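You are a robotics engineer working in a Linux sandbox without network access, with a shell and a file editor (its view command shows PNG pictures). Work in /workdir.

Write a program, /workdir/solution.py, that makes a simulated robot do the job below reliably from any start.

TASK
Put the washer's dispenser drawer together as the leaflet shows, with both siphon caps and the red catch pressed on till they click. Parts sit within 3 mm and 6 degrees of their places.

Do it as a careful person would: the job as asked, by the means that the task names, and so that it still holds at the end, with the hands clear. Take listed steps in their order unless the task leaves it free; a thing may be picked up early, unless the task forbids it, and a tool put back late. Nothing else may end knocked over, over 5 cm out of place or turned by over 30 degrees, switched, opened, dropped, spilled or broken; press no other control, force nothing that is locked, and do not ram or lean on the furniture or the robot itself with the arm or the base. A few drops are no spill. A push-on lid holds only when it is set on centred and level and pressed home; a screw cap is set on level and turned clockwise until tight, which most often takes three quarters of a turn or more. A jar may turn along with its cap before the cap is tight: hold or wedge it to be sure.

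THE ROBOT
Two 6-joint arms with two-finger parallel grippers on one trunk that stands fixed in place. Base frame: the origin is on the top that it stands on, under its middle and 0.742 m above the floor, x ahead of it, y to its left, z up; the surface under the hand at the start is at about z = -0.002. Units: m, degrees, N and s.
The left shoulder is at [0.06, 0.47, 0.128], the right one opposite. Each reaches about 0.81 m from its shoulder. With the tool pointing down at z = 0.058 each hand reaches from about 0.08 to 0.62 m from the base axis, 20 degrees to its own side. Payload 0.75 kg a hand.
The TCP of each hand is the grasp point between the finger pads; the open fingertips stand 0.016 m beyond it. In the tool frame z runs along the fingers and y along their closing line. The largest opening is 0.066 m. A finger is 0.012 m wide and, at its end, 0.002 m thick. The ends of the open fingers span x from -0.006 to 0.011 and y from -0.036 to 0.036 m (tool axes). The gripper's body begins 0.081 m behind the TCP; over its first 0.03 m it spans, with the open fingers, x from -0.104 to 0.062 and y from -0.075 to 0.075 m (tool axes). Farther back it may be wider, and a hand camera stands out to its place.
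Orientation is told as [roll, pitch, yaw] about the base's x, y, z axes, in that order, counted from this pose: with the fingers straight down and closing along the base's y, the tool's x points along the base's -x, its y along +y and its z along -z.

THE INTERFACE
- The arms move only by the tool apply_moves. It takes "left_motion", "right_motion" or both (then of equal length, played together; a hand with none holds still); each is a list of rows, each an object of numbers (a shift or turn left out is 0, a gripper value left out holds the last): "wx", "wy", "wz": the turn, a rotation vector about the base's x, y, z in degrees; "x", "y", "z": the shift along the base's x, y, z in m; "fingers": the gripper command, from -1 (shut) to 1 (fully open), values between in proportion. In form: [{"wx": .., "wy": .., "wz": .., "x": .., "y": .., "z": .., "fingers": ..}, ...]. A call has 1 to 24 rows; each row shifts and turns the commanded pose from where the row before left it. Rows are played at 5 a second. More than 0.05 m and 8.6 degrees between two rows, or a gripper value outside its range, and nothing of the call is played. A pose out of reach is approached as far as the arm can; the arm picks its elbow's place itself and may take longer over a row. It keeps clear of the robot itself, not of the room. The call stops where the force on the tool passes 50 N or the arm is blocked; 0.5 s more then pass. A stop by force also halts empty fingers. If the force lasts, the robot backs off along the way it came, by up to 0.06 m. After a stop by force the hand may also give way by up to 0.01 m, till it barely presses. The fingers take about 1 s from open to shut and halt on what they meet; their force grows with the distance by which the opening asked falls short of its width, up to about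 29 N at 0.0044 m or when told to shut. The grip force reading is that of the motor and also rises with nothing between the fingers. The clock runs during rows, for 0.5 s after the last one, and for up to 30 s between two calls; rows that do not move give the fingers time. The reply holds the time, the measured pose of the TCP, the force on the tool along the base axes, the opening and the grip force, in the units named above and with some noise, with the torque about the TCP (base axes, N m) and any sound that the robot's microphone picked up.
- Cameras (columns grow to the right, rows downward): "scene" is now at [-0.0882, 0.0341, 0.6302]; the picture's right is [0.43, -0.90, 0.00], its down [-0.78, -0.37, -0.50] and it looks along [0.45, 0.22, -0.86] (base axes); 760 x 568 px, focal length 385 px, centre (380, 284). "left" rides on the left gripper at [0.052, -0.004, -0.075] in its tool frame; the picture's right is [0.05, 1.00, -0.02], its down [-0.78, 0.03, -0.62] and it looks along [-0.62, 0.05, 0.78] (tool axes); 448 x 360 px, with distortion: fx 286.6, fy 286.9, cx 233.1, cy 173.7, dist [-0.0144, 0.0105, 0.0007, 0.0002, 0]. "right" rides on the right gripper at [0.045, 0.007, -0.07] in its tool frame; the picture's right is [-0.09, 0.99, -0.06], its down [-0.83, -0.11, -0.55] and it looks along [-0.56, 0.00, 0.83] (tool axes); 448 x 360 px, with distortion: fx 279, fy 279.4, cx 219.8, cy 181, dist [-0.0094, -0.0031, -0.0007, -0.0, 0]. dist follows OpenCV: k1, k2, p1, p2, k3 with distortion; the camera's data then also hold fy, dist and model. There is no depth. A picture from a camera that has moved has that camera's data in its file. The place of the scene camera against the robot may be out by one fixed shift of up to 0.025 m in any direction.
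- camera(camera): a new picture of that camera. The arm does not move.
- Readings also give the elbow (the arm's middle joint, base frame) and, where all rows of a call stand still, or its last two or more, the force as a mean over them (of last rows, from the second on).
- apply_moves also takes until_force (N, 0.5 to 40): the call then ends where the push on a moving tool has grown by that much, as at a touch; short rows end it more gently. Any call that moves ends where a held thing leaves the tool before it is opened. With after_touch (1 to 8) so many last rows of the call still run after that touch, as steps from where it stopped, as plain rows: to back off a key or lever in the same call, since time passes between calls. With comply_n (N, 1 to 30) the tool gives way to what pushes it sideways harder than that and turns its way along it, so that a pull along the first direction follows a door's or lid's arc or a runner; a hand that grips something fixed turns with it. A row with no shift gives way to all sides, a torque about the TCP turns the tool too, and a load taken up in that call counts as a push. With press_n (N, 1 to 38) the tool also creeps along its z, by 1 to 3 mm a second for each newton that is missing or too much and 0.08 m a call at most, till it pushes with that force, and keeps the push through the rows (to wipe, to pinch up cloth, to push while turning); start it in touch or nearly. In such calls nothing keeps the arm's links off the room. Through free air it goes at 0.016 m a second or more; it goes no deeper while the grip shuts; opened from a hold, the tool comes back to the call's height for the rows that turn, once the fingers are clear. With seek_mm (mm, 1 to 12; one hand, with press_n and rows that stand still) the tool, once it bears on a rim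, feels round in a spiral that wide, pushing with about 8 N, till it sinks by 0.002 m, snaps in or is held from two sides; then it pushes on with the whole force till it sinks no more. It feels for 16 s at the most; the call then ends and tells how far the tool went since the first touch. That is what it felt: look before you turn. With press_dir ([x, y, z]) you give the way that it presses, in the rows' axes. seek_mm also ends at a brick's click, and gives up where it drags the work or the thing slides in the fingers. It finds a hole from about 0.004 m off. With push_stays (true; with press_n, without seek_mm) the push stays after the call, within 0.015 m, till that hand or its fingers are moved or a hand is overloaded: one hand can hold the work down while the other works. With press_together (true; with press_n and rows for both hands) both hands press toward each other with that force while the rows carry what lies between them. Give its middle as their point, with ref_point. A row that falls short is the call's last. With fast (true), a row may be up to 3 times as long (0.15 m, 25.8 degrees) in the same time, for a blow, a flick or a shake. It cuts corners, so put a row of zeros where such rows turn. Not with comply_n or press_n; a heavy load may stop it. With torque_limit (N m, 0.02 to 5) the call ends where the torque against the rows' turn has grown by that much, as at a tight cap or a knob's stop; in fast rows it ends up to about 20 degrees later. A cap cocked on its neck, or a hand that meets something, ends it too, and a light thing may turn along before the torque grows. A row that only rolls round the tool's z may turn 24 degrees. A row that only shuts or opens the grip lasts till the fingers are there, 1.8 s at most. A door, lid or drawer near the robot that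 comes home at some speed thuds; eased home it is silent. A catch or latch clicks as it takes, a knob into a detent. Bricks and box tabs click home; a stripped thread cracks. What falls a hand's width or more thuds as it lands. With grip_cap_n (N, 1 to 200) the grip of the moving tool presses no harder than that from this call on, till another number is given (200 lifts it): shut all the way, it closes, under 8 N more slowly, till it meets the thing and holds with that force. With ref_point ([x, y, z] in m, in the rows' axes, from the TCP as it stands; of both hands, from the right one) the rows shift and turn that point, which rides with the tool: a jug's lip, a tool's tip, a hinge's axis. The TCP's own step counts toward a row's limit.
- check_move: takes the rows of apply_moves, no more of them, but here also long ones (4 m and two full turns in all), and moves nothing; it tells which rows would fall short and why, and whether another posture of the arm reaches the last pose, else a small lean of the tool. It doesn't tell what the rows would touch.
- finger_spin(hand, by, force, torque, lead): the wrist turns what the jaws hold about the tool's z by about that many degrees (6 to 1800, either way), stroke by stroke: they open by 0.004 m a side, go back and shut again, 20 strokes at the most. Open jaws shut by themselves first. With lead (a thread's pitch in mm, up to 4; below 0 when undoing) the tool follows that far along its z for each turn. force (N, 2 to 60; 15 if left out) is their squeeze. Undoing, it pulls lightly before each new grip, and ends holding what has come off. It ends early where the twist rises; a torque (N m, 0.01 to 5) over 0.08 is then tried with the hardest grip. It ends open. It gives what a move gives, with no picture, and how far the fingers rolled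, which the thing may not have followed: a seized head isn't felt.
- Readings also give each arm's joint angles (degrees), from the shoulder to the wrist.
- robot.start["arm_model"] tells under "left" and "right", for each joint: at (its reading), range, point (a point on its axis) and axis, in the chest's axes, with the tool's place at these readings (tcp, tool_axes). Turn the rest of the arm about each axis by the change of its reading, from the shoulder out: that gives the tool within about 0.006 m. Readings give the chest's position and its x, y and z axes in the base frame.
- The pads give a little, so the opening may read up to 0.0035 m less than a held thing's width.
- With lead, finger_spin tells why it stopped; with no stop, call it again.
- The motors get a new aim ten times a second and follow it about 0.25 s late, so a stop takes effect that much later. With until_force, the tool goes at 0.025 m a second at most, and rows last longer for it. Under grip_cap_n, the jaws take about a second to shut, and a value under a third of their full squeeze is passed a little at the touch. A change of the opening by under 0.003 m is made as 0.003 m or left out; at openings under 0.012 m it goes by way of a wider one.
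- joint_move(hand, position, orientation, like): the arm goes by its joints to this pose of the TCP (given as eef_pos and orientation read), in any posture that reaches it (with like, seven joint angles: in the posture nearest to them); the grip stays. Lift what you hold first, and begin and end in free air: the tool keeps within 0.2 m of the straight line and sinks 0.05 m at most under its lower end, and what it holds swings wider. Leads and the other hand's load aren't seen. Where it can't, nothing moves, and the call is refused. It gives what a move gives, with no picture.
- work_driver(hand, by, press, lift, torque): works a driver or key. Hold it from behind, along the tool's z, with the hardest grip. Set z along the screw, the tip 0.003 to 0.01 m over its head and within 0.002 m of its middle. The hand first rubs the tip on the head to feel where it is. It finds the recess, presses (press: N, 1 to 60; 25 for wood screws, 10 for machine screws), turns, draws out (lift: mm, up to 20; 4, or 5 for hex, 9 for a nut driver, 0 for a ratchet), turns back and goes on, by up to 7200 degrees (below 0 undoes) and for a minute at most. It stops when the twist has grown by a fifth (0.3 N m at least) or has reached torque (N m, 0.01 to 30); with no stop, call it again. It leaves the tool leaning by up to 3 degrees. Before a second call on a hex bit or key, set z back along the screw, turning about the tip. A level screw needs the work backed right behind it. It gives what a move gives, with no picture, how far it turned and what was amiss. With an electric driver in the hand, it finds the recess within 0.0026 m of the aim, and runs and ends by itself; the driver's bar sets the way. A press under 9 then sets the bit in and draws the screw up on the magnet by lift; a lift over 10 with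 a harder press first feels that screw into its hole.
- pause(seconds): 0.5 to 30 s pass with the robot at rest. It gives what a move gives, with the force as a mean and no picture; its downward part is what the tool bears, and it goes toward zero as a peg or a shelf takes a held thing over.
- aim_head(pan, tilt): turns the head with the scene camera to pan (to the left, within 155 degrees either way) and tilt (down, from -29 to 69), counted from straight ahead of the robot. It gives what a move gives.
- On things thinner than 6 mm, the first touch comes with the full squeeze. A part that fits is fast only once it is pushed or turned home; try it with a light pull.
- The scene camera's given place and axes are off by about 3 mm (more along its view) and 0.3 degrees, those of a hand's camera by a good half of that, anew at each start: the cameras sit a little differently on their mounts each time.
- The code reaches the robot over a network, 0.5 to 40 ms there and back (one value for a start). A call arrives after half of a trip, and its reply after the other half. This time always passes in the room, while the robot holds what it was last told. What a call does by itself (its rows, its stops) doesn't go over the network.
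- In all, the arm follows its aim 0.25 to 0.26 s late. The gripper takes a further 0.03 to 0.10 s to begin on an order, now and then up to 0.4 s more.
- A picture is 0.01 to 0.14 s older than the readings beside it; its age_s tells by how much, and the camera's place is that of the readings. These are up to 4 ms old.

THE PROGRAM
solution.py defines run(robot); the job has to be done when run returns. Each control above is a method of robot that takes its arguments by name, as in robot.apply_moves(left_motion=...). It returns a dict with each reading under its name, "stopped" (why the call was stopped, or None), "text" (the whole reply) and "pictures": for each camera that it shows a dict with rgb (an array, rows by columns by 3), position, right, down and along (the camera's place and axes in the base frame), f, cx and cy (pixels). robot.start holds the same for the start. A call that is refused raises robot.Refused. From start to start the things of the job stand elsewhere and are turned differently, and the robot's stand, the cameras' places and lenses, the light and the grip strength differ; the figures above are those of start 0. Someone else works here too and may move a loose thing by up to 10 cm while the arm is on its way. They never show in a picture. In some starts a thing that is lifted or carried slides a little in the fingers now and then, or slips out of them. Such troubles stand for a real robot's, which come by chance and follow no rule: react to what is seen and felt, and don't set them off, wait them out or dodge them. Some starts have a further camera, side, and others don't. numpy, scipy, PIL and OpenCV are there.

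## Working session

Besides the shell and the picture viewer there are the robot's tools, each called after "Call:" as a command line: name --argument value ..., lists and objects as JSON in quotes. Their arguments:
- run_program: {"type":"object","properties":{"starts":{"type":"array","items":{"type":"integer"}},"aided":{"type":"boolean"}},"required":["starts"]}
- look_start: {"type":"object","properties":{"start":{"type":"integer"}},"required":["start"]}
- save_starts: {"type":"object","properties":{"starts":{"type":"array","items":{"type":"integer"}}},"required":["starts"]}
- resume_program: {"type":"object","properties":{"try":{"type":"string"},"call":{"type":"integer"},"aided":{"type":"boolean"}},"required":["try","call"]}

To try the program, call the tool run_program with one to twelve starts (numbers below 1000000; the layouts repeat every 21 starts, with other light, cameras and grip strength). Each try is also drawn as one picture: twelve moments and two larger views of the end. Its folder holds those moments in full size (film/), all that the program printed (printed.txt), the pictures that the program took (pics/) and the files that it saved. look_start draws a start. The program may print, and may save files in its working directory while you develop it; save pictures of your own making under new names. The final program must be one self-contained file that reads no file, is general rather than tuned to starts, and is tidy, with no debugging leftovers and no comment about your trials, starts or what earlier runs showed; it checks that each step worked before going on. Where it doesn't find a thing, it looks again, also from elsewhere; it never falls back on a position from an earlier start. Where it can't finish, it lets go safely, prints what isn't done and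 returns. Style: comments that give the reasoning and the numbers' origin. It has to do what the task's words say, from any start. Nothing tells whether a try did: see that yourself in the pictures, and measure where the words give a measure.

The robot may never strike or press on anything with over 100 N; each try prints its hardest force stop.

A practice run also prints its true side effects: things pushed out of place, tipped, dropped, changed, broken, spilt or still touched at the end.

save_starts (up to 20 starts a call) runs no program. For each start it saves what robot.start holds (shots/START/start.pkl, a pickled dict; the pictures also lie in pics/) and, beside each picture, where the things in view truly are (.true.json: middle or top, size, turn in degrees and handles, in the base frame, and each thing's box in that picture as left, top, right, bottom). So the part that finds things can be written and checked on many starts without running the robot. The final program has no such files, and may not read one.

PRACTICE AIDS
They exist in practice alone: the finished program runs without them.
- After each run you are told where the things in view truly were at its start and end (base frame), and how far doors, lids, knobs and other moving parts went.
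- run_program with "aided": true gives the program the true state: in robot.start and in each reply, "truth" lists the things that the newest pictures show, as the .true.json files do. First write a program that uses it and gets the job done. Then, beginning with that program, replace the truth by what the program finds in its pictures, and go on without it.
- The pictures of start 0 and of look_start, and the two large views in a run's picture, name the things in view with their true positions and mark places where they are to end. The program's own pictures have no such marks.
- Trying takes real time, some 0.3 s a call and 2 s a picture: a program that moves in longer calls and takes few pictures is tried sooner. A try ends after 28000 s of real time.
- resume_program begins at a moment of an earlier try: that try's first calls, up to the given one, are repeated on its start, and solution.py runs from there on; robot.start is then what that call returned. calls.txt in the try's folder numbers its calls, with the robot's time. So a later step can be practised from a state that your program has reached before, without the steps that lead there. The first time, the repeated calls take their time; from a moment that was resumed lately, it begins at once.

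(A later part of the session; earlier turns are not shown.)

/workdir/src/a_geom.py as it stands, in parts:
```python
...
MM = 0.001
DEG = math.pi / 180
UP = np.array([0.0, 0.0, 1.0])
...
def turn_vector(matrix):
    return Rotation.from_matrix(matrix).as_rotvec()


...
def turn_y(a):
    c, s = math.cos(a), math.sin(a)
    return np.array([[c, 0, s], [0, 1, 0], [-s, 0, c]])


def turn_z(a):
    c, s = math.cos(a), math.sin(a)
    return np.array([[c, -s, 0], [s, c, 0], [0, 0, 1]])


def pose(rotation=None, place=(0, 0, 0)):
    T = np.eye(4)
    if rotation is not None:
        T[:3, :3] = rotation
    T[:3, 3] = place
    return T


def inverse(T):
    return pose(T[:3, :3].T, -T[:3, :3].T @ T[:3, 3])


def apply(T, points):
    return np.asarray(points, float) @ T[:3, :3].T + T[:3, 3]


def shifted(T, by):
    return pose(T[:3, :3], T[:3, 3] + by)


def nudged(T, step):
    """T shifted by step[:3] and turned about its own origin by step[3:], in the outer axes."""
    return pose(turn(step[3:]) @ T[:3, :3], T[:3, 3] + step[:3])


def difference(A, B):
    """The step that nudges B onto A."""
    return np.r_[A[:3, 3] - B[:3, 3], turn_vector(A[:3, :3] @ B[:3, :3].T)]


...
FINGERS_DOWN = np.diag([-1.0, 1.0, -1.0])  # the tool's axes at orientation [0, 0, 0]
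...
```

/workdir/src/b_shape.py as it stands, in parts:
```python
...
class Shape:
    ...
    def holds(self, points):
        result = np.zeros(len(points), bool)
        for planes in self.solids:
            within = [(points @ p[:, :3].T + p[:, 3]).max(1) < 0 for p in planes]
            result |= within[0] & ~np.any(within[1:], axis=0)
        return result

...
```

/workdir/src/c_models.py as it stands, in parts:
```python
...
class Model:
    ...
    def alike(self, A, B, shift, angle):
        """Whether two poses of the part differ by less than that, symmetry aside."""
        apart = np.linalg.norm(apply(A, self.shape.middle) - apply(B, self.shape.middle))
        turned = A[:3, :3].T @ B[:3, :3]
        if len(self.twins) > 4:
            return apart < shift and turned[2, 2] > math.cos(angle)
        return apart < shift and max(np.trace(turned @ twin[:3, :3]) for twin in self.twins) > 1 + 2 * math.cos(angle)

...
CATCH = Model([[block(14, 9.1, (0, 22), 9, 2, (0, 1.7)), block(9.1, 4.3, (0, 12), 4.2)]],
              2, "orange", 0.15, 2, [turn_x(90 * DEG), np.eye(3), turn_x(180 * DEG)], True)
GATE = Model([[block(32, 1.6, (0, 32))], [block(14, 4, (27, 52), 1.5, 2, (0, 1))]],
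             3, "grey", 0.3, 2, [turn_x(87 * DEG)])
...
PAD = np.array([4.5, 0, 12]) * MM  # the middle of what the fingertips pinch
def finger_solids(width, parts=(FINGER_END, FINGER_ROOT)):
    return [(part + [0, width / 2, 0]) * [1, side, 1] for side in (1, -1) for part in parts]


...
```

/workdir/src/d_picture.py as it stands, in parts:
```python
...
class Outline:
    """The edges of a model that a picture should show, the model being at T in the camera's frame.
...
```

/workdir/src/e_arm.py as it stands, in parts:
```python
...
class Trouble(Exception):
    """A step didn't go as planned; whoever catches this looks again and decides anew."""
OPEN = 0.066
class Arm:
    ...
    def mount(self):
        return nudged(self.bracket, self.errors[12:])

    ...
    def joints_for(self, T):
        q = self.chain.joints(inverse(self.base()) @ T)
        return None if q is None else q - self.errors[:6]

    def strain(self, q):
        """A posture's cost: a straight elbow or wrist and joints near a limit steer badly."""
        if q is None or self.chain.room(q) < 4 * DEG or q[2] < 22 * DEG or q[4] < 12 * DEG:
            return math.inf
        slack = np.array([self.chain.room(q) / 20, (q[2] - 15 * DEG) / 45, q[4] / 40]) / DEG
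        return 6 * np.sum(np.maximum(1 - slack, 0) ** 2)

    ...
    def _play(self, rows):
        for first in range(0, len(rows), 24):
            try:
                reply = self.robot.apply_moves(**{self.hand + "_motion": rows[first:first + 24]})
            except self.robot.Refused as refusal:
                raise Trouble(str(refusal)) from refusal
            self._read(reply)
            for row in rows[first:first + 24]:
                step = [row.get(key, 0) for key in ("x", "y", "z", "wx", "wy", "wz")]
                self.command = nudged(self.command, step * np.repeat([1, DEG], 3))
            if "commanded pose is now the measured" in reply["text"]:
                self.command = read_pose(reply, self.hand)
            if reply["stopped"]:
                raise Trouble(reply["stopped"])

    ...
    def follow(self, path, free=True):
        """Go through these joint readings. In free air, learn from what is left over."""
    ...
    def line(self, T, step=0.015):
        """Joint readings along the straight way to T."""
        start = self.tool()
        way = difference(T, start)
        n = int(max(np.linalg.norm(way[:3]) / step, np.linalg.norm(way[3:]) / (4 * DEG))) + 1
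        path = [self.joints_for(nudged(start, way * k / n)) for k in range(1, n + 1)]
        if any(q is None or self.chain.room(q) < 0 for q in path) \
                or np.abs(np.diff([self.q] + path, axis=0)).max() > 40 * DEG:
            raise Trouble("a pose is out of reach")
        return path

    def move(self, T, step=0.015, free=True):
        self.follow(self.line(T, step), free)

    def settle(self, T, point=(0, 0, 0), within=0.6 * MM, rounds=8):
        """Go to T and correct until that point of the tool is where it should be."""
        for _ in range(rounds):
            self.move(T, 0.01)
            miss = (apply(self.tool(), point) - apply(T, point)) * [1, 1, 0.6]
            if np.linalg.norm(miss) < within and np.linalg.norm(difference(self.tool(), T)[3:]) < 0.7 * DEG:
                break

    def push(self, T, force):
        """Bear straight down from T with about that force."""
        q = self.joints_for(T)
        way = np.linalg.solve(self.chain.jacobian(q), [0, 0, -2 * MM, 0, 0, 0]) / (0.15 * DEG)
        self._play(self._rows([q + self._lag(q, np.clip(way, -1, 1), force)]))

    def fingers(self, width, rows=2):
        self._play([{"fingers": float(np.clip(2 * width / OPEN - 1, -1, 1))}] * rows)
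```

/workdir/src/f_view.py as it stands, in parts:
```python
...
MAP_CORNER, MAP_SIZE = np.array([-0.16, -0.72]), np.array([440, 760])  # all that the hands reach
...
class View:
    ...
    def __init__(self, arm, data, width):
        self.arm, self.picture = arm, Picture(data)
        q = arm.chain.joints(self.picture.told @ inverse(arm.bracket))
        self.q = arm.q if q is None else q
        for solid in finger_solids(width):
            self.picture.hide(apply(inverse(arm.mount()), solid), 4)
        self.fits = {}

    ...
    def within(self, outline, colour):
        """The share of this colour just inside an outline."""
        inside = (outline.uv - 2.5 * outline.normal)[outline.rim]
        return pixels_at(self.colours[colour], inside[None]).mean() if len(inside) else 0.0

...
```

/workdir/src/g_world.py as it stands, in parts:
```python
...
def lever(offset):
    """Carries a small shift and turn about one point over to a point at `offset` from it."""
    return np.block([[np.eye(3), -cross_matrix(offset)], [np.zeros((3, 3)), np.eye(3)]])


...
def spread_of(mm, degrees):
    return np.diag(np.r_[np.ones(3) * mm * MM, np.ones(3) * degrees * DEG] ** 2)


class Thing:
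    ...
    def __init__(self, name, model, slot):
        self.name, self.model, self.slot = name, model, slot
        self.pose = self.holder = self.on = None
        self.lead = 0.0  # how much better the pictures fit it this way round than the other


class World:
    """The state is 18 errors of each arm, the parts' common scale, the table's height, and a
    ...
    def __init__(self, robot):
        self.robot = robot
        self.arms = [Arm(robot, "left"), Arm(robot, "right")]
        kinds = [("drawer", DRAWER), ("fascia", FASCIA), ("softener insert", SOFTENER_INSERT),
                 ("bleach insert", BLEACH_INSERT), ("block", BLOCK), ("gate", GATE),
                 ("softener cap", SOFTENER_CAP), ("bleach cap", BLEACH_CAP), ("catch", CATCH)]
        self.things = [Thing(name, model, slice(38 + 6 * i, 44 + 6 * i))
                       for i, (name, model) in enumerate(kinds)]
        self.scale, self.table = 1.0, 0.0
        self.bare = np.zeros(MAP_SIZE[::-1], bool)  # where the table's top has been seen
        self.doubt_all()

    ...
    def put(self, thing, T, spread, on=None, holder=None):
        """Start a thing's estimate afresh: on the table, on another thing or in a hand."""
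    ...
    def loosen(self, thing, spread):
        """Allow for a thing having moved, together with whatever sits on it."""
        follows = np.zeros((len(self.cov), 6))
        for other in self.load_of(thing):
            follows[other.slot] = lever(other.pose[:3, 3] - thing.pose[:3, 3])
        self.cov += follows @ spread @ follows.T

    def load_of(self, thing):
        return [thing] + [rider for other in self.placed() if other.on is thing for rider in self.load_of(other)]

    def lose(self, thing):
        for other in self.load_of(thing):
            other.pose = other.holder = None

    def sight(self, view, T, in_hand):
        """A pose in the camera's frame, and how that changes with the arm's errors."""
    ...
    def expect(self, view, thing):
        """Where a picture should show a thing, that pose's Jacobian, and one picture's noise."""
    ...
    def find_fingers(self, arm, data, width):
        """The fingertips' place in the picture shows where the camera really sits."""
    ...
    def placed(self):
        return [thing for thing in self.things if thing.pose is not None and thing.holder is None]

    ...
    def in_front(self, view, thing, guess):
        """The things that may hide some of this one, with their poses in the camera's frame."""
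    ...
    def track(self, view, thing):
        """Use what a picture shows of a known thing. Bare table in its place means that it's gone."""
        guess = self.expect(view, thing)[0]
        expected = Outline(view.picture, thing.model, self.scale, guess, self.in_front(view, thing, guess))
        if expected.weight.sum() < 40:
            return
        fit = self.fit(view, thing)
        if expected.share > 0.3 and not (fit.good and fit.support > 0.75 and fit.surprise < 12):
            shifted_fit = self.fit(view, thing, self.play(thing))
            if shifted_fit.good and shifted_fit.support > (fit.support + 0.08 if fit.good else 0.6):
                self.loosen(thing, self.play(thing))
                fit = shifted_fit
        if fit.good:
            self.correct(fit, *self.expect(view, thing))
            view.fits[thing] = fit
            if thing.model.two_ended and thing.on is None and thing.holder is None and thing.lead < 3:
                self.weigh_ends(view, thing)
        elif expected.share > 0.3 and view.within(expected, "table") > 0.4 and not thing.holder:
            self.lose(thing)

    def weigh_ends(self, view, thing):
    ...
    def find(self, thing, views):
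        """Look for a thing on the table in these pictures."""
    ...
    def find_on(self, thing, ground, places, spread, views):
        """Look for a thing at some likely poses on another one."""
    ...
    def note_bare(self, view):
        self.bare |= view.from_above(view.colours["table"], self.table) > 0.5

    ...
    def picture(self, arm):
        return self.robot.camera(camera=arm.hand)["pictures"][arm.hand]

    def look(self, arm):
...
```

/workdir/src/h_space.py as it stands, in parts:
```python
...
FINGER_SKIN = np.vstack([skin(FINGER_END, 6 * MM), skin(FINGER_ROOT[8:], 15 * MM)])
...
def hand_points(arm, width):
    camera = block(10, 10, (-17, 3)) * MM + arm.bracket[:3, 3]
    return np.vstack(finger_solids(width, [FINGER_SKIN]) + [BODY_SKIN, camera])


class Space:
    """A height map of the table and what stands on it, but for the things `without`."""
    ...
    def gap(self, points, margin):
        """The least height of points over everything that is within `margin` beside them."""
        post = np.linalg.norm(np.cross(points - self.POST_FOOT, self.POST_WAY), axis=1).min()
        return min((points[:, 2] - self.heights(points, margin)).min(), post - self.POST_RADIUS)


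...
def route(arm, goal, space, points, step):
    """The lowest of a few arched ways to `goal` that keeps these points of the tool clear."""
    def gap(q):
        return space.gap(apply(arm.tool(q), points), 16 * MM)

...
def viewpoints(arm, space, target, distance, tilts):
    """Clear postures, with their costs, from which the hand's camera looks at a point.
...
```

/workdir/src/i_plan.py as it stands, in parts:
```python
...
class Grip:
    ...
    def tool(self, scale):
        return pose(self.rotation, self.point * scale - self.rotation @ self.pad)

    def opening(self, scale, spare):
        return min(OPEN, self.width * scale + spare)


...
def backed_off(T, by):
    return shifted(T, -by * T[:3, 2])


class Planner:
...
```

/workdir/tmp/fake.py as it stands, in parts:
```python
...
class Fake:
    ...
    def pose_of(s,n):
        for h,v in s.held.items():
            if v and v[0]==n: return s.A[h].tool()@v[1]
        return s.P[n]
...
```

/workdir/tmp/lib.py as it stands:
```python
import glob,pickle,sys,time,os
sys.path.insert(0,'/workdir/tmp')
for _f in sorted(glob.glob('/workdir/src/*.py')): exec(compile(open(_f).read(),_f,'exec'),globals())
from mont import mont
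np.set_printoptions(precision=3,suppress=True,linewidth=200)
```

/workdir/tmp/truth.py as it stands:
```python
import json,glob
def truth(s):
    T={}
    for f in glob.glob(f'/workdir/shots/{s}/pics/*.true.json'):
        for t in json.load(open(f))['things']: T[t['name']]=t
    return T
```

```bash
cd /workdir && cat > src/j_task.py <<'EOF'


# ----------------------------------------------------------------------------------------
# The job
# ----------------------------------------------------------------------------------------

# Points of the table whose pictures together cover what each hand reaches.
SURVEY = {"left": [(0.33, 0.5), (0.36, 0.3), (0.38, 0.1), (0.18, 0.08), (0.1, 0.26)],
          "right": [(0.33, -0.3), (0.38, -0.08), (0.25, 0.1), (0.12, -0.17)]}
FARTHER = [(0.2, -0.33), (0.05, -0.12), (0.05, 0.14), (0.2, 0.35), (0.2, 0.62), (0.38, -0.5)]


class Job:
    def __init__(self, robot):
        self.world = World(robot)
        self.parked = set()
        self.clicked = set()

    # Moving about

    def go(self, arm, T):
        """Rise clear, travel, and come down on T, with the other arm out of the way."""
        for other in self.world.arms:
            if other is not arm:
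                self.park(other)
        self.parked.discard(arm)
        self.travel(arm, T)

    def park(self, arm):
        if arm not in self.parked:
            self.travel(arm, pose(FINGERS_DOWN, arm.chain.shoulder + [0.22, 0, 0.12]))
            self.parked.add(arm)

    def travel(self, arm, T):
        space, points, load = Space(self.world), hand_points(arm, arm.width), self.world.held_by(arm)
        if load:
            points = np.vstack([points, apply(load.pose, load.model.shape.points * self.world.scale)])

        def clear_over(U):
            for _ in range(8):
                higher = shifted(U, 0.015 * UP)
                if space.gap(apply(U, points), 16 * MM) > 22 * MM or arm.strain(arm.joints_for(higher)) == math.inf:
                    break
                U = higher
            return U

        start, end = clear_over(arm.tool()), clear_over(T)
        if arm.joints_for(end) is None:
            raise Trouble("a pose is out of reach")
        if start[2, 3] > arm.tool()[2, 3]:
            arm.move(start)
        arm.follow(route(arm, arm.joints_for(end), space, points, 0.025 if load else 0.035))
        if end is not T:
            arm.move(T)

    # Finding things

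    def view_of(self, target, distance, tilts=(20, 10, 0, -10), arms=None, dislike=lambda way: 0):
        """Take a picture of a point. `dislike` is a cost on the direction that it is seen from."""
        options = [(cost + dislike(-(arm.tool(q) @ arm.mount())[:3, 2]) + (arm in self.parked)
                    + 3 * bool(self.world.held_by(arm)), arm, q)
                   for arm in arms or self.world.arms
                   for cost, q in viewpoints(arm, Space(self.world), target, distance, tilts)]
        if not options:
            return None
        _, arm, q = min(options, key=lambda option: option[0])
        self.go(arm, arm.tool(q))
        if arm.width < 0.06 and not self.world.held_by(arm):
            arm.fingers(OPEN)
        return self.world.look(arm)

    def survey(self):
        world, views = self.world, []
        for arm in world.arms:
            for place in SURVEY[arm.hand]:
                view = self.view_of(np.r_[place, 0], 0.38, arms=[arm])
                if view and not any(earlier.arm is arm for earlier in views):
                    for width in (0.02, 0.04, OPEN):
                        arm.fingers(width)
                        world.find_fingers(arm, world.picture(arm), arm.width)
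                views += [view] * bool(view)
        for thing in world.things:
            self.identify(thing, views)
        world.bare[:] = False
        for view in views:
            world.note_bare(view)

    def identify(self, thing, views):
        """Look for a thing in these pictures: at its seat, on its stand, or on the table."""
        world = self.world
        for step in STEPS:
            if step.name == thing.name and thing.handled and world[step.ground].pose is not None:
                seats = [pose(None, step.seat * world.scale + rise * MM * UP) for rise in (0, 5)]
                world.find_on(thing, world[step.ground], seats, spread_of((1.5, 1.5, 3), 3), views)
        if thing.pose is None and thing.model is GATE and world["block"].pose is not None:
            # It stands in the block's slot or on the ledge beside that.
            places = [pose(None, np.array([x, y, 5]) * MM * world.scale)
                      for x in (-10, 0, 10) for y in (-17, 0, 17)]
            world.find_on(thing, world["block"], places, spread_of((4, 4, 0.5), 3), views)
        if thing.pose is None:
            world.find(thing, views)

    def locate(self, thing):
        """Make sure of a thing's place and of which way round it is."""
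        world = self.world
        places = [np.r_[place, 0] for place in FARTHER + SURVEY["left"] + SURVEY["right"]]
        if thing.last_seen is not None:
            near = np.r_[thing.last_seen[:2], 0]
            places = [near] + sorted(places, key=lambda place: np.linalg.norm(place - near))
        for place in [None] + places:
            view = None if place is None else self.view_of(place, 0.33, (20, 35, 5, -10))
            if view:
                world.note_bare(view)
                self.identify(thing, [view])
            if thing.pose is not None and (thing.checked or self.inspect(thing)):
                return
        raise Trouble("the %s can't be found" % thing.name)

    def inspect(self, thing):
        """Close pictures from different sides, till they agree with the estimate and tell its ends."""
        world, shape, ways = self.world, thing.model.shape, []
        distance = 0.12 + 0.6 * np.linalg.norm(shape.high - shape.low)
        for _ in range(4):
            in_doubt = thing.model.two_ended and thing.on is None and thing.lead < 1
            # The catch's ends differ in their faces, the fascia's sides likewise.
            telling = thing.pose[:3, 2 if thing.model is CATCH else 1] * in_doubt

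            def dislike(way):
                return sum(4 * max(way @ other, 0) ** 4 for other in ways) - 6 * min(abs(way @ telling), 0.7)

            view = self.view_of(world.middle(thing), distance, (15, 0, 30, -15), dislike=dislike)
            if view is None or thing.pose is None:
                break
            ways.append(-view.camera()[:3, 2])
            thing.checked |= thing in view.fits and view.fits[thing].support > 0.65
            if thing.checked and (thing.lead >= 1 or not in_doubt):
                break
        if not thing.checked:
            world.lose(thing)
        return thing.checked

    def watch(self, arm, *things):
        """A picture in which these things have to be where they are thought to be."""
        view = self.world.look(arm)
        for thing in things:
            if thing.pose is None or thing in view.missed:
                self.world.lose(thing)
                raise Trouble("the %s isn't where it was" % thing.name)

    # Handling them

    def seat_of(self, step):
        return self.world[step.ground].pose @ pose(None, step.seat * self.world.scale)

    def pick(self, thing, arm, grip, twin):
        world, planned = self.world, thing.pose

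        def aim(back):
            if not thing.model.alike(thing.pose, planned, 12 * MM, 12 * DEG):
                raise Trouble("the %s lies otherwise than planned" % thing.name)
            return backed_off(thing.pose @ twin @ grip.tool(world.scale), back)

        self.go(arm, aim(0.045))
        arm.fingers(grip.opening(world.scale, PICK_SPARE))
        self.watch(arm, thing)
        arm.settle(aim(0.025), PAD, 1.5 * MM)
        self.watch(arm, thing)
        arm.settle(aim(0), PAD, 0.8 * MM, 3)
        arm.fingers(0)
        if not -5.5 * MM < arm.width - grip.width * world.scale < 2.5 * MM:
            arm.fingers(grip.opening(world.scale, PICK_SPARE))
            arm.move(backed_off(arm.tool(), 0.04))
            world.lose(thing)
            raise Trouble("the grip on the %s missed" % thing.name)
        # The jaws centre the part and square it to themselves.
        wanted = inverse(twin @ grip.tool(world.scale))
        off = difference(inverse(arm.tool()) @ thing.pose @ twin @ pose(None, grip.point * world.scale),
                         wanted @ twin @ pose(None, grip.point * world.scale)) * [1, 0, 1, 0, 1, 0]
        held = nudged(pose(None, PAD), off) @ shifted(wanted, -PAD) @ twin
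        about = lever(held[:3, 3] - PAD)
        world.put(thing, held, about @ spread_of((1.2, 0.7, 1.2), (1.5, 2.5, 1.5)) @ about.T, holder=arm)
        thing.handled = True
        arm.move(shifted(arm.tool(), 0.035 * UP), 0.008, free=False)
        self.watch(arm, thing)

    def lower(self, thing, seat, ground, mouth, home):
        """Take a held part down to seat(), feeling for the rim. `home` is how near counts as there."""
        world, arm = self.world, thing.holder
        watched = [thing] + [ground] * bool(ground)

        def aim(rise):
            return shifted(seat(), rise * UP) @ inverse(thing.pose)

        def height():
            return (arm.tool() @ thing.pose)[2, 3] - seat()[2, 3]

        self.go(arm, aim(mouth + 0.02))
        self.watch(arm, *watched)
        rise = mouth + 4 * MM
        for _ in range(6):
            arm.settle(aim(rise), thing.pose[:3, 3], 1.5 * MM)
            self.watch(arm, *watched)
            arm.settle(aim(rise - MM), thing.pose[:3, 3], 0.5 * MM)
            free = arm.force[2]
            while height() - rise < 2.5 * MM and arm.force[2] - free < 10 and rise > -8 * MM:
                rise -= 3 * MM
                arm.move(aim(rise), free=False)
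            if height() < home:
                return
            rise = height() + 4 * MM
            if ground:
                world.loosen(world["drawer"], spread_of((1, 1, 0), (0, 0, 0.5)))
        arm.move(aim(mouth + 0.02), free=False)
        raise Trouble("the %s doesn't go in" % thing.name)

    def let_go(self, thing, opening, ground):
        arm = thing.holder
        spread = spread_of(1.5, 2) if ground else spread_of((3, 3, 1), (1.5, 1.5, 4))
        self.world.put(thing, arm.tool() @ thing.pose, spread, on=ground)
        if ground:
            self.world.loosen(self.world["drawer"], spread_of((1, 1, 0), (0, 0, 0.5)))
        arm.fingers(opening)
        arm.move(shifted(arm.tool(), 0.03 * UP), 0.008, free=False)
        self.watch(arm, thing)

    def press(self, step, arm):
        """Push a part home with the shut fingertips, harder and harder till it clicks."""
        world, thing = self.world, self.world[step.name]
        top = apply(thing.pose, [0, 0, thing.model.shape.high[2] * world.scale])
        planner, options = Planner(world, step), []
        for arm, yaw, (lean, cost) in itertools.product(world.arms, range(0, 360, 15), FROM_ABOVE):
            rotation = turn_z(yaw * DEG) @ FINGERS_DOWN @ turn_y(lean * DEG)
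            tip = np.array([4.5 - 5 * np.sign(lean), 0, 16.5]) * MM
            T = pose(rotation, top - rotation @ tip)
            cost += planner.cost(arm, [T, shifted(T, 0.025 * UP)], 0) + 2 * (arm in self.parked)
            if cost < math.inf:
                options.append((cost + 0.3 * np.abs(arm.joints_for(T) - arm.q).max(), arm, rotation, tip))
        if not options:
            raise Trouble("no hand gets at the %s" % step.name)
        _, arm, rotation, tip = min(options, key=lambda option: option[0])

        def aim(rise):
            top = apply(thing.pose, [0, 0, thing.model.shape.high[2] * world.scale])
            return pose(rotation, top + rise * UP - rotation @ tip)

        self.go(arm, aim(0.025))
        self.watch(arm, thing)
        arm.fingers(0)
        arm.settle(aim(3 * MM), tip)
        clicks = arm.clicks
        arm.move(aim(0), free=False)
        for force in range(5, 60, 5):
            arm.push(aim(0), force)
            if arm.clicks > clicks or arm.force[2] > 38:
                break
        arm.move(aim(0.025), free=False)
        arm.fingers(0.05)
        world.loosen(thing, spread_of((0.5, 0.5, 3), 1))
        if arm.clicks > clicks:
            self.clicked.add(step.name)
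        self.watch(arm, thing)

    def at_seat(self, step, within):
        thing = self.world[step.name]
        return thing.on is self.world[step.ground] and thing.pose is not None \
            and thing.model.alike(thing.pose, self.seat_of(step), within, 6 * DEG)

    def advance(self, step):
        """Do the next thing that this step needs. True once there is nothing left to do."""
        world = self.world
        thing, ground = world[step.name], world[step.ground]
        for needed in (world["drawer"], ground, thing):
            if not needed.holder:
                self.locate(needed)
        if step.clicks and step.name not in self.clicked and self.at_seat(step, 8 * MM):
            self.press(step, None)
        elif self.at_seat(step, 3 * MM):
            return True
        else:
            plan = Planner(world, step).plan(self.seat_of(step))
            if plan is None:
                raise Trouble("no grip takes the %s to its place" % step.name)
            arm, grip, twin, goal, is_stop = plan
            self.pick(thing, arm, grip, twin)
            clicks = arm.clicks
            if is_stop:
                self.lower(thing, lambda: goal, None, 0, 4 * MM)
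            else:
                self.lower(thing, lambda: self.seat_of(step) @ goal, ground, step.mouth * world.scale,
                           (7 if step.clicks else 2.5) * MM)
            if arm.clicks > clicks:
                self.clicked.add(step.name)
            self.let_go(thing, grip.opening(world.scale, DROP_SPARE), None if is_stop else ground)
        return False


def run(robot):
    job = Job(robot)
    job.survey()
    for step in STEPS:
        for _ in range(6):
            try:
                if job.advance(step):
                    break
            except Trouble as trouble:
                print("%s: %s" % (step.name, trouble))
                if job.world[step.name].holder:
                    return
        else:
            print("Not done:", step.name)
    for arm in job.world.arms:
        job.park(arm)
EOF
python - <<'EOF'
import re
p='/workdir/src/g_world.py';s=open(p).read()
s=s.replace("""        self.pose = self.holder = self.on = None
""","""        self.pose = self.holder = self.on = self.last_seen = None
        self.checked = self.handled = False
""")
s=s.replace("self.bare = np.zeros(MAP_SIZE[::-1], bool)  # where the table's top has been seen","self.bare = np.ones(MAP_SIZE[::-1], bool)  # where nothing unknown stands")
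s=s.replace("""        for other in self.load_of(thing):
            other.pose = other.holder = None
""","""        for other in self.load_of(thing):
            if other.pose is not None:
                other.last_seen = self.middle(other)
            other.pose, other.holder, other.checked = None, None, False

    def held_by(self, arm):
        return next((thing for thing in self.things if thing.holder is arm), None)

    def middle(self, thing):
        T = thing.holder.tool() @ thing.pose if thing.holder else thing.pose
        return apply(T, thing.model.shape.middle * self.scale)
""")
s=s.replace("""        elif expected.share > 0.3 and view.within(expected, "table") > 0.4 and not thing.holder:
            self.lose(thing)
""","""        elif expected.share > 0.3:
            view.missed.add(thing)
            if view.within(expected, "table") > 0.4 and not thing.holder:
                self.lose(thing)
""")
open(p,'w').write(s)
p='/workdir/src/f_view.py';s=open(p).read()
s=s.replace("self.fits = {}","self.fits, self.missed = {}, set()")
open(p,'w').write(s)
EOF
cat > tmp/fakephys.py <<'EOF'
def _inside(s,n,X,tol):
    L=apply(inverse(s.P[n]),X)/s.s;r=np.zeros(len(X),bool);sh=s.M[n].shape
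    m=np.all((L>sh.low)&(L<sh.high),1)
    if not m.any(): return False
    L=L[m]
    for pl in sh.solids:
        w=(L@pl[0][:,:3].T+pl[0][:,3]).max(1)<-tol
        for P in pl[1:]: w&=(L@P[:,:3].T+P[:,3]).max(1)>tol
        if w.any(): return True
    return False
def _hit(s,a,q):
    T=a.tool(q);v=s.held[a.hand];X=apply(T,np.vstack(finger_solids(a.width,[FINGER_SKIN])))
    if v: X=np.vstack([X,apply(T@v[1],s.M[v[0]].shape.points*s.s)])
    if X[:,2].min()>.09: return None
    if X[:,2].min()<s.z-.0004: return 'table'
    return next((n for n in s.P if not(v and v[0]==n) and _inside(s,n,X,.0005)),None)
def physics(s,a,q,r):
    h=a.hand
    if abs(q-a.q).max()>1e-9 and 'fingers' not in r:
        q0=a.q;d=np.linalg.norm(a.tool(q)[:3,3]-a.tool()[:3,3]);n=int(d/.0005)+1 if d<.02 else 4;down=a.tool(q)[2,3]<a.tool()[2,3]
        for k in range(1,n+1):
            qq=q0+(q-q0)*k/n;hit=_hit(s,a,qq) if down or d>.02 else None
            if hit:
                a.f=2500*(a.tool()[2,3]-a.tool(q)[2,3])
                if a.f>15 and not s.held[h] and hit[-3:] in('cap','tch') and hit not in s.home: s.home.add(hit);s.text+=' a click'
                if d>.025: s.events.append('hit '+hit);s.stop='force';s.text+='commanded pose is now the measured';a.command=a.chain.tool(a.q)
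                break
            a.q=qq
    if 'fingers' in r:
        w=(r['fingers']+1)/2*OPEN;T=a.tool()
        if s.held[h]:
            if w>a.width+.003: n=s.held[h][0];s.P[n]=s.pose_of(n);s.held[h]=None;a.width=w
            return
        ys=np.linspace(-a.width/2,a.width/2,200);X=apply(T,PAD+np.outer(ys,[0,1,0]));a.width=w
        for n in s.P:
            m=ys[s.M[n].shape.holds(apply(inverse(s.P[n]),X)/s.s)]
            if len(m) and np.ptp(m)>w: s.held[h]=(n,shifted(inverse(T)@s.P[n],[0,-(m[0]+m[-1])/2,0]));a.width=np.ptp(m)-.002;break
Fake.physics=physics
def report(r):
    o=[]
    for st in STEPS:
        D=inverse(r.P[st.ground]@pose(None,st.seat*r.s))@r.P[st.name];o.append('%s %s'%(st.name,(D[:3,3]*1e3).round(1)))
    return ' '.join(o)+' %s'%sorted(r.home)
EOF
cat > tmp/dry.py <<'EOF'
from fake import *
if sys.argv[1]!='-': exec(open(sys.argv[1]).read())
os.makedirs('/tmp/dry',exist_ok=True);os.chdir('/tmp/dry');os.system('rm -f /tmp/dry/*')
for s in eval(sys.argv[2]):
    t=time.time();r=Fake(s);run(r);print(s,r.calls,r.pics,r.rows,r.events,'%.0f s'%(time.time()-t),report(r),flush=True)
EOF
cat > exp/dev.py <<'EOF'

import pickle,time,traceback
LOGF=None;NOW=dict(call=0,t=0,truth=None);REC=[]
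def log(*a): LOGF.write('[%d %.0fs] '%(NOW['call'],NOW['t'])+' '.join(map(str,a))+'\n');LOGF.flush()
def r1(v,k=1e3): return '('+' '.join('%.1f'%(x*k) for x in np.ravel(v))+')'
def short(n): return {'softener insert':'sI','bleach insert':'bI','softener cap':'sC','bleach cap':'bC'}.get(n,n)
class Spy:
    def __init__(s,r): s.r=r;s.start=r.start;s.Refused=r.Refused
    def apply_moves(s,**k):
        NOW['call']+=1;r=s.r.apply_moves(**k);NOW['t']=r['t'];h=[x[:-7] for x in k if x.endswith('_motion')][0]
        REC.append(('move',k,{a:b for a,b in r.items() if a!='pictures'}))
        extra=[l for l in r['text'].split('\n') if l and not l.startswith(('t:','left_','right_','chest','head'))]
        if r['stopped'] or any(w in r['text'] for w in('click','thud','ound','left the')): log('  TEXT',r['stopped'],extra)
        return r
    def camera(s,**k):
        NOW['call']+=1;r=s.r.camera(**k);NOW['truth']=r.get('truth');d=dict(r['pictures'][k['camera']]);d['rgb']=cv2.imencode('.png',d['rgb'])[1]
        REC.append(('camera',k,d,r.get('truth')));return r
def wrap(cls,name,before=None,after=None):
    f=getattr(cls,name)
    def g(*a,**k):
        if before: before(*a,**k)
        r=f(*a,**k)
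        if after: after(r,*a,**k)
        return r
    setattr(cls,name,g)
def overlay(w,v,name):
    z=2;im=cv2.resize(v.picture.rgb[:,:,::-1],None,fx=z,fy=z,interpolation=cv2.INTER_CUBIC)
    for th in w.things:
        if th.pose is None or th.holder not in(None,v.arm): continue
        G=w.expect(v,th)[0];o=Outline(v.picture,th.model,w.scale,G,w.in_front(v,th,G))
        for q in o.uv: cv2.circle(im,tuple((((q+.5)*z-.5)*16).round().astype(int).tolist()),16,(255,0,255) if th in v.fits else (0,255,255),-1,cv2.LINE_AA,4)
    cv2.imwrite(name,im)
def after_look(v,w,arm):
    v.call=NOW['call'];log('  look',arm.hand[0],' '.join('%s %.2f/%d/%.0f'%(short(t.name),f.support,f.evidence,f.surprise) for t,f in v.fits.items()),'MISSED %s'%[t.name for t in v.missed] if v.missed else '')
    if w.placed(): overlay(w,v,'v%03d.jpg'%NOW['call'])
wrap(World,'look',after=after_look)
wrap(World,'lose',lambda w,t:t.pose is not None and log('  lose',t.name))
CTX={}
def after_play(r,a,rows):
    c=CTX.get('f')
    if c:
        try: log('    ',c(a),'F',r1(a.force,1),'w %.1f'%(a.width*1e3))
        except Exception: pass
wrap(Arm,'_play',after=after_play)
def rel(A,B):
    D=inverse(B)@A;return r1(D[:3,3])+r1(turn_vector(D[:3,:3]),1/DEG)
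def b_pick(j,th,arm,g,tw):
    log('PICK',th.name,arm.hand,'lean %.0f'%(math.atan2(g.rotation[2,0],-g.rotation[2,2])/DEG),'at',r1(j.world.middle(th)),'lead %.1f'%th.lead,'s %.3f table %.1f'%(j.world.scale,j.world.table*1e3),'expect w %.1f'%(g.width*j.world.scale*1e3))
    CTX['f']=lambda a:'in hand '+rel(inverse(th.pose),g.tool(j.world.scale)) if th.holder else rel(a.tool(),th.pose@tw@g.tool(j.world.scale));CTX['g']=g
def b_lower(j,th,seat,*a):
    log('LOWER',th.name,'to',r1(seat()[:3,3]));CTX['f']=lambda a:rel(a.tool()@th.pose,seat())+' hand'+rel(inverse(th.pose),CTX['g'].tool(j.world.scale))
def b_press(j,st,*a):
    log('PRESS',st.name);th=j.world[st.name];CTX['f']=lambda a:r1(apply(inverse(j.seat_of(st))@a.tool(),[.0045,0,.0165])-[0,0,th.model.shape.high[2]*j.world.scale])
def b_adv(j,st):
    CTX['f']=None;th=j.world[st.name]
    log('STEP',st.name,rel(th.pose,j.seat_of(st)) if th.pose is not None and th.on is j.world[st.ground] else '')
wrap(Job,'pick',b_pick);wrap(Job,'lower',b_lower);wrap(Job,'press',b_press);wrap(Job,'advance',b_adv)
wrap(Job,'let_go',lambda *a:CTX.update(f=None));wrap(Job,'inspect',lambda j,t:log('INSPECT',t.name,'%.1f'%t.lead))
wrap(Trouble,'__init__',lambda s,m:log('TROUBLE',m))
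wrap(Job,'identify',after=lambda r,j,t,v:log('found',t.name,None if t.pose is None else r1(j.world.middle(t))+' up %.2f lead %.1f n %d'%(t.pose[2,2],t.lead,sum(t in x.fits for x in v))))
_run=run
def run(robot):
    global LOGF
    LOGF=open('log.txt','w');NOW.update(call=0,t=0);REC.clear();t=time.process_time()
    try: _run(Spy(robot))
    except Exception: print(traceback.format_exc()[-700:]);log(traceback.format_exc())
    log('END cpu %.0f'%(time.process_time()-t));pickle.dump((robot.start,REC),open('rec.pkl','wb'))
EOF
export OMP_NUM_THREADS=1 OPENBLAS_NUM_THREADS=1; timeout 550 python tmp/dry.py exp/dev.py "[0]"; head -70 /tmp/dry/log.txt | cut -c1-170
```

```text
bleach cap: the bleach cap doesn't go in
0 238 71 1299 [] 26 s gate [-0.1  0.1  0.1] catch [-0.1 -0.3 -0.5] bleach insert [-0.1 -0.3 -0.4] softener insert [-0.2 -0.1 -0.1] bleach cap [-138.8  101.7    1.2] softener cap [183.6 229.6   1.3] fascia [ -17.3 -284.3   -5. ] ['catch']
[3 5s]   look l  
[11 10s]   look l  
[13 14s]   look l  
[15 16s]   look l  
[17 18s]   look l  
[20 27s]   look r  
[28 32s]   look r  
[30 34s]   look r  
[32 37s]   look r  
[32 37s] found drawer (146.7 221.7 31.2) up 1.00 lead 2.9 n 7
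[32 37s] found fascia (294.0 -133.2 36.2) up 1.00 lead 3.3 n 6
[32 37s] found softener insert (344.6 162.7 25.1) up 1.00 lead 0.0 n 6
[32 37s] found bleach insert (349.6 326.5 25.0) up 1.00 lead 0.0 n 5
[32 37s] found block (244.0 -33.0 11.7) up 1.00 lead 0.0 n 5
[32 37s] found gate (243.9 -33.1 33.1) up 1.00 lead 0.0 n 4
[32 37s] found softener cap (291.9 486.9 12.8) up 0.07 lead 4.4 n 4
[32 37s] found bleach cap (202.9 497.3 12.8) up 0.07 lead 4.4 n 3
[32 37s] found catch (153.4 -62.7 10.9) up -0.00 lead 0.3 n 3
[32 37s] STEP gate 
[32 37s] INSPECT drawer 2.9
[36 49s]   look l drawer 0.82/1350/1 sI 0.95/72/0 block 0.87/63/0 catch 0.97/75/0 
[36 49s] INSPECT gate 0.0
[38 52s]   look l fascia 0.86/99/0 block 0.88/474/0 gate 0.90/194/0 catch 0.91/124/0 
[38 52s] PICK gate left lean 0 at (244.5 -33.7 31.9) lead 0.0 s 1.008 table 0.7 expect w 8.1
[39 57s]      (0.1 -0.8 -45.7)(-0.0 -0.0 0.1) F (0.0 0.0 0.0) w 66.0
[40 58s]      (0.1 -0.8 -45.7)(-0.0 -0.0 0.1) F (0.0 0.0 0.0) w 24.1
[41 58s]   look l fascia 0.93/224/0 block 0.74/257/0 gate 0.87/229/0 catch 0.99/110/0 
[42 60s]      (0.0 -0.6 -24.2)(-0.0 0.1 0.2) F (0.0 0.0 0.0) w 24.1
[43 60s]   look l fascia 0.93/241/0 block 0.73/262/0 gate 0.89/279/0 catch 0.98/111/0 
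[44 61s]      (0.1 -0.6 0.7)(-0.1 0.1 0.1) F (0.0 0.0 0.0) w 24.1
[45 62s]      (0.1 -0.6 0.7)(-0.1 0.1 0.1) F (0.0 0.0 0.0) w 6.0
[46 64s]      in hand (0.1 0.0 0.7)(0.0 0.1 0.0) F (0.0 0.0 0.0) w 6.0
[47 64s]   look l gate 0.89/187/0 fascia 0.93/83/0 block 0.73/188/0 catch 0.98/121/0 
[47 64s] LOWER gate to (111.5 231.7 3.8)
[48 65s]      (7.6 -297.3 53.1)(-0.3 -0.3 -88.1) hand(0.1 0.0 0.7)(-0.1 0.1 -0.1) F (0.0 0.0 0.0) w 6.0
[49 70s]      (0.4 0.0 68.1)(-0.0 -0.1 -0.0) hand(0.1 0.0 0.7)(-0.1 0.1 -0.1) F (0.0 0.0 0.0) w 6.0
[50 71s]      (0.0 -0.2 53.5)(-0.1 0.0 0.1) hand(0.1 0.0 0.7)(-0.1 0.1 -0.1) F (0.0 0.0 0.0) w 6.0
[51 71s]   look l gate 0.78/177/1 drawer 0.90/482/0 bI 0.87/144/0 
[52 72s]      (-0.7 0.3 37.0)(0.1 0.0 0.0) hand(0.1 0.0 0.4)(-0.2 0.3 -0.2) F (0.0 0.0 0.0) w 6.0
[53 72s]   look l gate 0.87/182/0 drawer 0.96/371/0 bI 0.88/151/0 
[54 73s]      (0.3 -0.1 36.5)(-0.1 -0.1 0.1) hand(0.1 0.0 0.4)(-0.2 0.2 -0.2) F (0.0 0.0 0.0) w 6.0
[55 74s]      (0.0 -0.2 34.7)(-0.1 0.0 -0.0) hand(0.1 0.0 0.4)(-0.2 0.2 -0.2) F (0.0 0.0 0.0) w 6.0
[56 75s]      (0.1 0.0 31.4)(0.0 -0.1 -0.0) hand(0.1 0.0 0.4)(-0.2 0.2 -0.2) F (0.0 0.0 0.0) w 6.0
[57 76s]      (0.0 -0.1 28.8)(-0.1 0.0 -0.1) hand(0.1 0.0 0.4)(-0.2 0.2 -0.2) F (0.0 0.0 0.0) w 6.0
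[58 77s]      (0.2 0.1 25.6)(-0.1 0.0 -0.0) hand(0.1 0.0 0.4)(-0.2 0.2 -0.2) F (0.0 0.0 0.0) w 6.0
[59 78s]      (0.1 -0.3 22.4)(-0.1 0.0 -0.0) hand(0.1 0.0 0.4)(-0.2 0.2 -0.2) F (0.0 0.0 0.0) w 6.0
[60 80s]      (0.0 -0.2 19.9)(-0.1 0.0 -0.0) hand(0.1 0.0 0.4)(-0.2 0.2 -0.2) F (0.0 0.0 0.0) w 6.0
[61 81s]      (0.2 -0.1 16.6)(-0.1 -0.1 -0.0) hand(0.1 0.0 0.4)(-0.2 0.2 -0.2) F (0.0 0.0 0.0) w 6.0
[62 82s]      (0.1 -0.0 13.5)(0.0 0.0 -0.1) hand(0.1 0.0 0.4)(-0.2 0.2 -0.2) F (0.0 0.0 0.0) w 6.0
[63 83s]      (0.1 -0.2 10.3)(-0.1 0.0 -0.0) hand(0.1 0.0 0.4)(-0.2 0.2 -0.2) F (0.0 0.0 0.0) w 6.0
[64 84s]      (0.1 0.1 7.5)(-0.1 0.0 -0.0) hand(0.1 0.0 0.4)(-0.2 0.2 -0.2) F (0.0 0.0 0.0) w 6.0
[65 85s]      (0.2 -0.2 4.7)(-0.1 -0.1 -0.0) hand(0.1 0.0 0.4)(-0.2 0.2 -0.2) F (0.0 0.0 0.0) w 6.0
[66 86s]      (0.0 -0.3 1.5)(-0.1 0.0 -0.0) hand(0.1 0.0 0.4)(-0.2 0.2 -0.2) F (0.0 0.0 0.0) w 6.0
[67 87s]      (0.2 -0.2 -0.3)(-0.1 -0.1 -0.0) hand(0.1 0.0 0.4)(-0.2 0.2 -0.2) F (0.0 0.0 2.2) w 6.0
[68 88s]      (0.2 -0.2 -0.3)(-0.1 -0.1 -0.0) hand(0.1 0.0 0.4)(-0.2 0.2 -0.2) F (0.0 0.0 9.7) w 6.0
[71 91s]   look l drawer 0.95/470/0 bI 0.85/235/0 gate 0.70/211/1 
[71 91s] STEP gate (0.8 -0.2 0.1)(-0.2 -1.3 -0.2)
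[71 91s] STEP catch 
[71 91s] INSPECT catch 0.6
[75 96s]   look l fascia 0.91/240/0 block 0.95/269/0 catch 0.98/192/0 
[75 96s] PICK catch right lean -90 at (153.5 -62.8 9.9) lead 2.1 s 1.008 table 0.7 expect w 28.2
[77 103s]      (-297.7 -455.4 -225.7)(0.1 0.2 133.0) F (0.0 0.0 0.0) w 66.0
[79 109s]      (-0.4 -0.4 -44.7)(-0.1 -0.1 0.0) F (0.0 0.0 0.0) w 66.0
[80 110s]      (-0.4 -0.4 -44.7)(-0.1 -0.1 0.0) F (0.0 0.0 0.0) w 44.2
[81 110s]   look r block 0.96/213/0 catch 0.93/230/0 
[82 112s]      (0.5 -0.5 -25.3)(0.1 -0.0 0.0) F (0.0 0.0 0.0) w 44.2
[83 112s]   look r block 0.96/209/0 catch 0.95/267/0 
[84 113s]      (0.6 -0.1 0.9)(-0.1 0.1 -0.0) F (0.0 0.0 0.0) w 44.2
[85 114s]      (0.6 -0.1 0.9)(-0.1 0.1 -0.0) F (0.0 0.0 0.0) w 26.0
[86 116s]      in hand (0.6 0.0 0.9)(-0.0 0.1 -0.0) F (0.0 0.0 0.0) w 26.0
```

```bash
cd /workdir && grep -n "STEP bleach cap" /tmp/dry/log.txt | head -3; awk '/LOWER bleach cap/{c++} c>=1' /tmp/dry/log.txt | head -44 | cut -c1-150
```

```text
212:[226 285s] STEP bleach cap 
236:[251 318s] STEP bleach cap 
[238 299s] LOWER bleach cap to (334.4 230.5 9.8)
[240 308s]      (35.2 0.2 2.5)(-0.0 -0.1 -0.0) hand(-0.2 -0.1 -0.2)(-0.1 -0.2 0.1) F (0.0 0.0 0.0) w 15.5
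[241 309s]      (19.8 -0.0 1.5)(-0.0 0.0 0.1) hand(-0.2 -0.1 -0.2)(-0.1 -0.2 0.1) F (0.0 0.0 0.0) w 15.5
[242 309s]   look l bC 0.94/276/0 
[243 311s]      (4.0 -0.2 0.3)(-0.0 -0.0 0.0) hand(-0.2 -0.1 -0.2)(-0.1 -0.2 0.1) F (0.0 0.0 0.0) w 15.5
[244 311s]   look l bC 0.94/275/0 
[245 312s]      (3.2 0.3 0.2)(0.1 -0.0 -0.1) hand(-0.2 -0.1 -0.2)(-0.1 -0.2 0.1) F (0.0 0.0 0.0) w 15.5
[246 313s]      (1.1 -0.0 0.0)(0.1 -0.0 0.1) hand(-0.2 -0.1 -0.2)(-0.1 -0.2 0.1) F (0.0 0.0 0.0) w 15.5
[247 314s]      (-0.3 -0.1 0.0)(-0.0 -0.0 0.1) hand(-0.2 -0.1 -0.2)(-0.1 -0.2 0.1) F (0.0 0.0 4.0) w 15.5
[248 315s]      (-0.3 -0.1 0.0)(-0.0 -0.0 0.1) hand(-0.2 -0.1 -0.2)(-0.1 -0.2 0.1) F (0.0 0.0 11.5) w 15.5
[251 318s]   look l bC 0.95/346/0 
[251 318s] STEP bleach cap 
[251 318s] PICK bleach cap left lean 40 at (347.9 254.1 11.3) lead 4.4 s 1.008 table 0.7 expect w 23.2
[252 319s]      (-47.7 -0.6 -12.3)(-0.2 49.9 0.2) F (0.0 0.0 0.0) w 26.1
[253 323s]      (-11.1 -0.9 -54.5)(0.2 0.0 -0.0) F (0.0 0.0 0.0) w 26.1
[254 324s]      (-0.1 0.2 -44.7)(0.0 -0.0 0.1) F (0.0 0.0 0.0) w 26.1
[255 325s]      (-0.1 0.2 -44.7)(0.0 -0.0 0.1) F (0.0 0.0 0.0) w 39.2
[256 325s]   look l drawer 0.94/125/0 fascia 0.72/58/0 block 0.76/165/1 bC 0.96/203/0 
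[257 326s]      (0.3 0.1 -24.8)(-0.0 0.1 -0.1) F (0.0 0.0 0.0) w 39.2
[258 326s]   look l drawer 0.86/85/0 fascia 0.82/67/0 block 0.81/167/1 bC 0.95/212/0 
[259 328s]      (0.2 -0.2 -0.3)(0.0 0.0 0.0) F (0.0 0.0 0.0) w 39.2
[260 329s]      (0.2 -0.2 -0.3)(0.0 0.0 0.0) F (0.0 0.0 0.0) w 21.6
[261 331s]      in hand (0.2 0.0 -0.3)(0.0 0.0 0.0) F (0.0 0.0 0.0) w 21.6
[262 331s]   look l bC 0.94/138/0 drawer 0.85/152/0 block 0.64/58/0 
[262 331s] LOWER bleach cap to (165.5 264.4 8.4)
[264 338s]      (-0.5 0.3 66.5)(0.1 0.1 0.1) hand(0.2 -0.0 -0.3)(0.1 0.0 0.1) F (0.0 0.0 0.0) w 21.6
[265 340s]      (-0.5 -0.4 51.1)(-0.0 -0.0 0.2) hand(0.2 -0.0 -0.3)(0.1 0.0 0.1) F (0.0 0.0 0.0) w 21.6
[266 340s]   look l bC 0.90/105/0 drawer 0.92/530/0 sI 0.93/265/0 bI 0.87/108/0 gate 0.82/212/0 
[267 341s]      (-0.4 -0.2 35.2)(0.0 0.0 -0.1) hand(0.7 -0.0 -1.1)(0.3 -1.9 0.3) F (0.0 0.0 0.0) w 21.6
[268 341s]   look l bC 0.75/110/1 drawer 0.89/495/0 sI 0.91/243/0 bI 0.90/212/0 gate 0.82/229/1 
[269 342s]      (0.3 -0.0 34.6)(0.1 -0.1 0.0) hand(2.0 -0.1 -2.6)(0.2 -6.1 0.5) F (0.0 0.0 0.0) w 21.6
[270 343s]      (0.1 0.4 32.1)(-0.0 0.0 -0.1) hand(2.0 -0.1 -2.6)(0.2 -6.1 0.5) F (0.0 0.0 0.0) w 21.6
[271 344s]      (0.3 0.3 29.5)(-0.0 -0.1 -0.0) hand(2.0 -0.1 -2.6)(0.2 -6.1 0.5) F (0.0 0.0 0.0) w 21.6
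[272 346s]      (0.3 0.3 29.5)(-0.0 -0.1 -0.0) hand(2.0 -0.1 -2.6)(0.2 -6.1 0.5) F (0.0 0.0 7.4) w 21.6
[273 347s]      (-0.0 0.5 33.4)(-0.0 0.0 -0.1) hand(2.0 -0.1 -2.6)(0.2 -6.1 0.5) F (0.0 0.0 0.0) w 21.6
[274 347s]   look l bC 0.70/102/0 drawer 0.83/656/0 sI 0.91/261/0 bI 0.90/297/0 gate 0.79/210/1 catch 0.97/55/0 
[275 348s]      (0.3 0.3 32.7)(0.1 0.0 0.1) hand(2.1 -0.1 -2.7)(0.2 -6.2 0.6) F (0.0 0.0 0.0) w 21.6
[276 349s]      (0.2 0.2 32.5)(0.1 0.0 -0.0) hand(2.1 -0.1 -2.7)(0.2 -6.2 0.6) F (0.0 0.0 0.0) w 21.6
[277 350s]      (0.2 -0.1 29.9)(-0.1 0.0 0.0) hand(2.1 -0.1 -2.7)(0.2 -6.2 0.6) F (0.0 0.0 0.0) w 21.6
[278 351s]      (0.2 0.5 29.2)(-0.0 -0.1 0.0) hand(2.1 -0.1 -2.7)(0.2 -6.2 0.6) F (0.0 0.0 4.1) w 21.6
[279 352s]      (0.2 0.5 29.2)(-0.0 -0.1 -0.1) hand(2.1 -0.1 -2.7)(0.2 -6.2 0.6) F (0.0 0.0 11.6) w 21.6
[280 353s]      (-0.3 -0.2 32.8)(-0.0 0.1 -0.1) hand(2.1 -0.1 -2.7)(0.2 -6.2 0.6) F (0.0 0.0 0.0) w 21.6
[281 353s]   look l bC 0.69/100/0 drawer 0.84/654/0 sI 0.90/249/0 bI 0.90/297/0 gate 0.80/213/0 catch 0.98/54/0 
[282 354s]      (0.2 0.5 32.1)(0.1 -0.0 -0.1) hand(2.1 -0.2 -2.7)(0.2 -6.1 0.7) F (0.0 0.0 0.0) w 21.6
```

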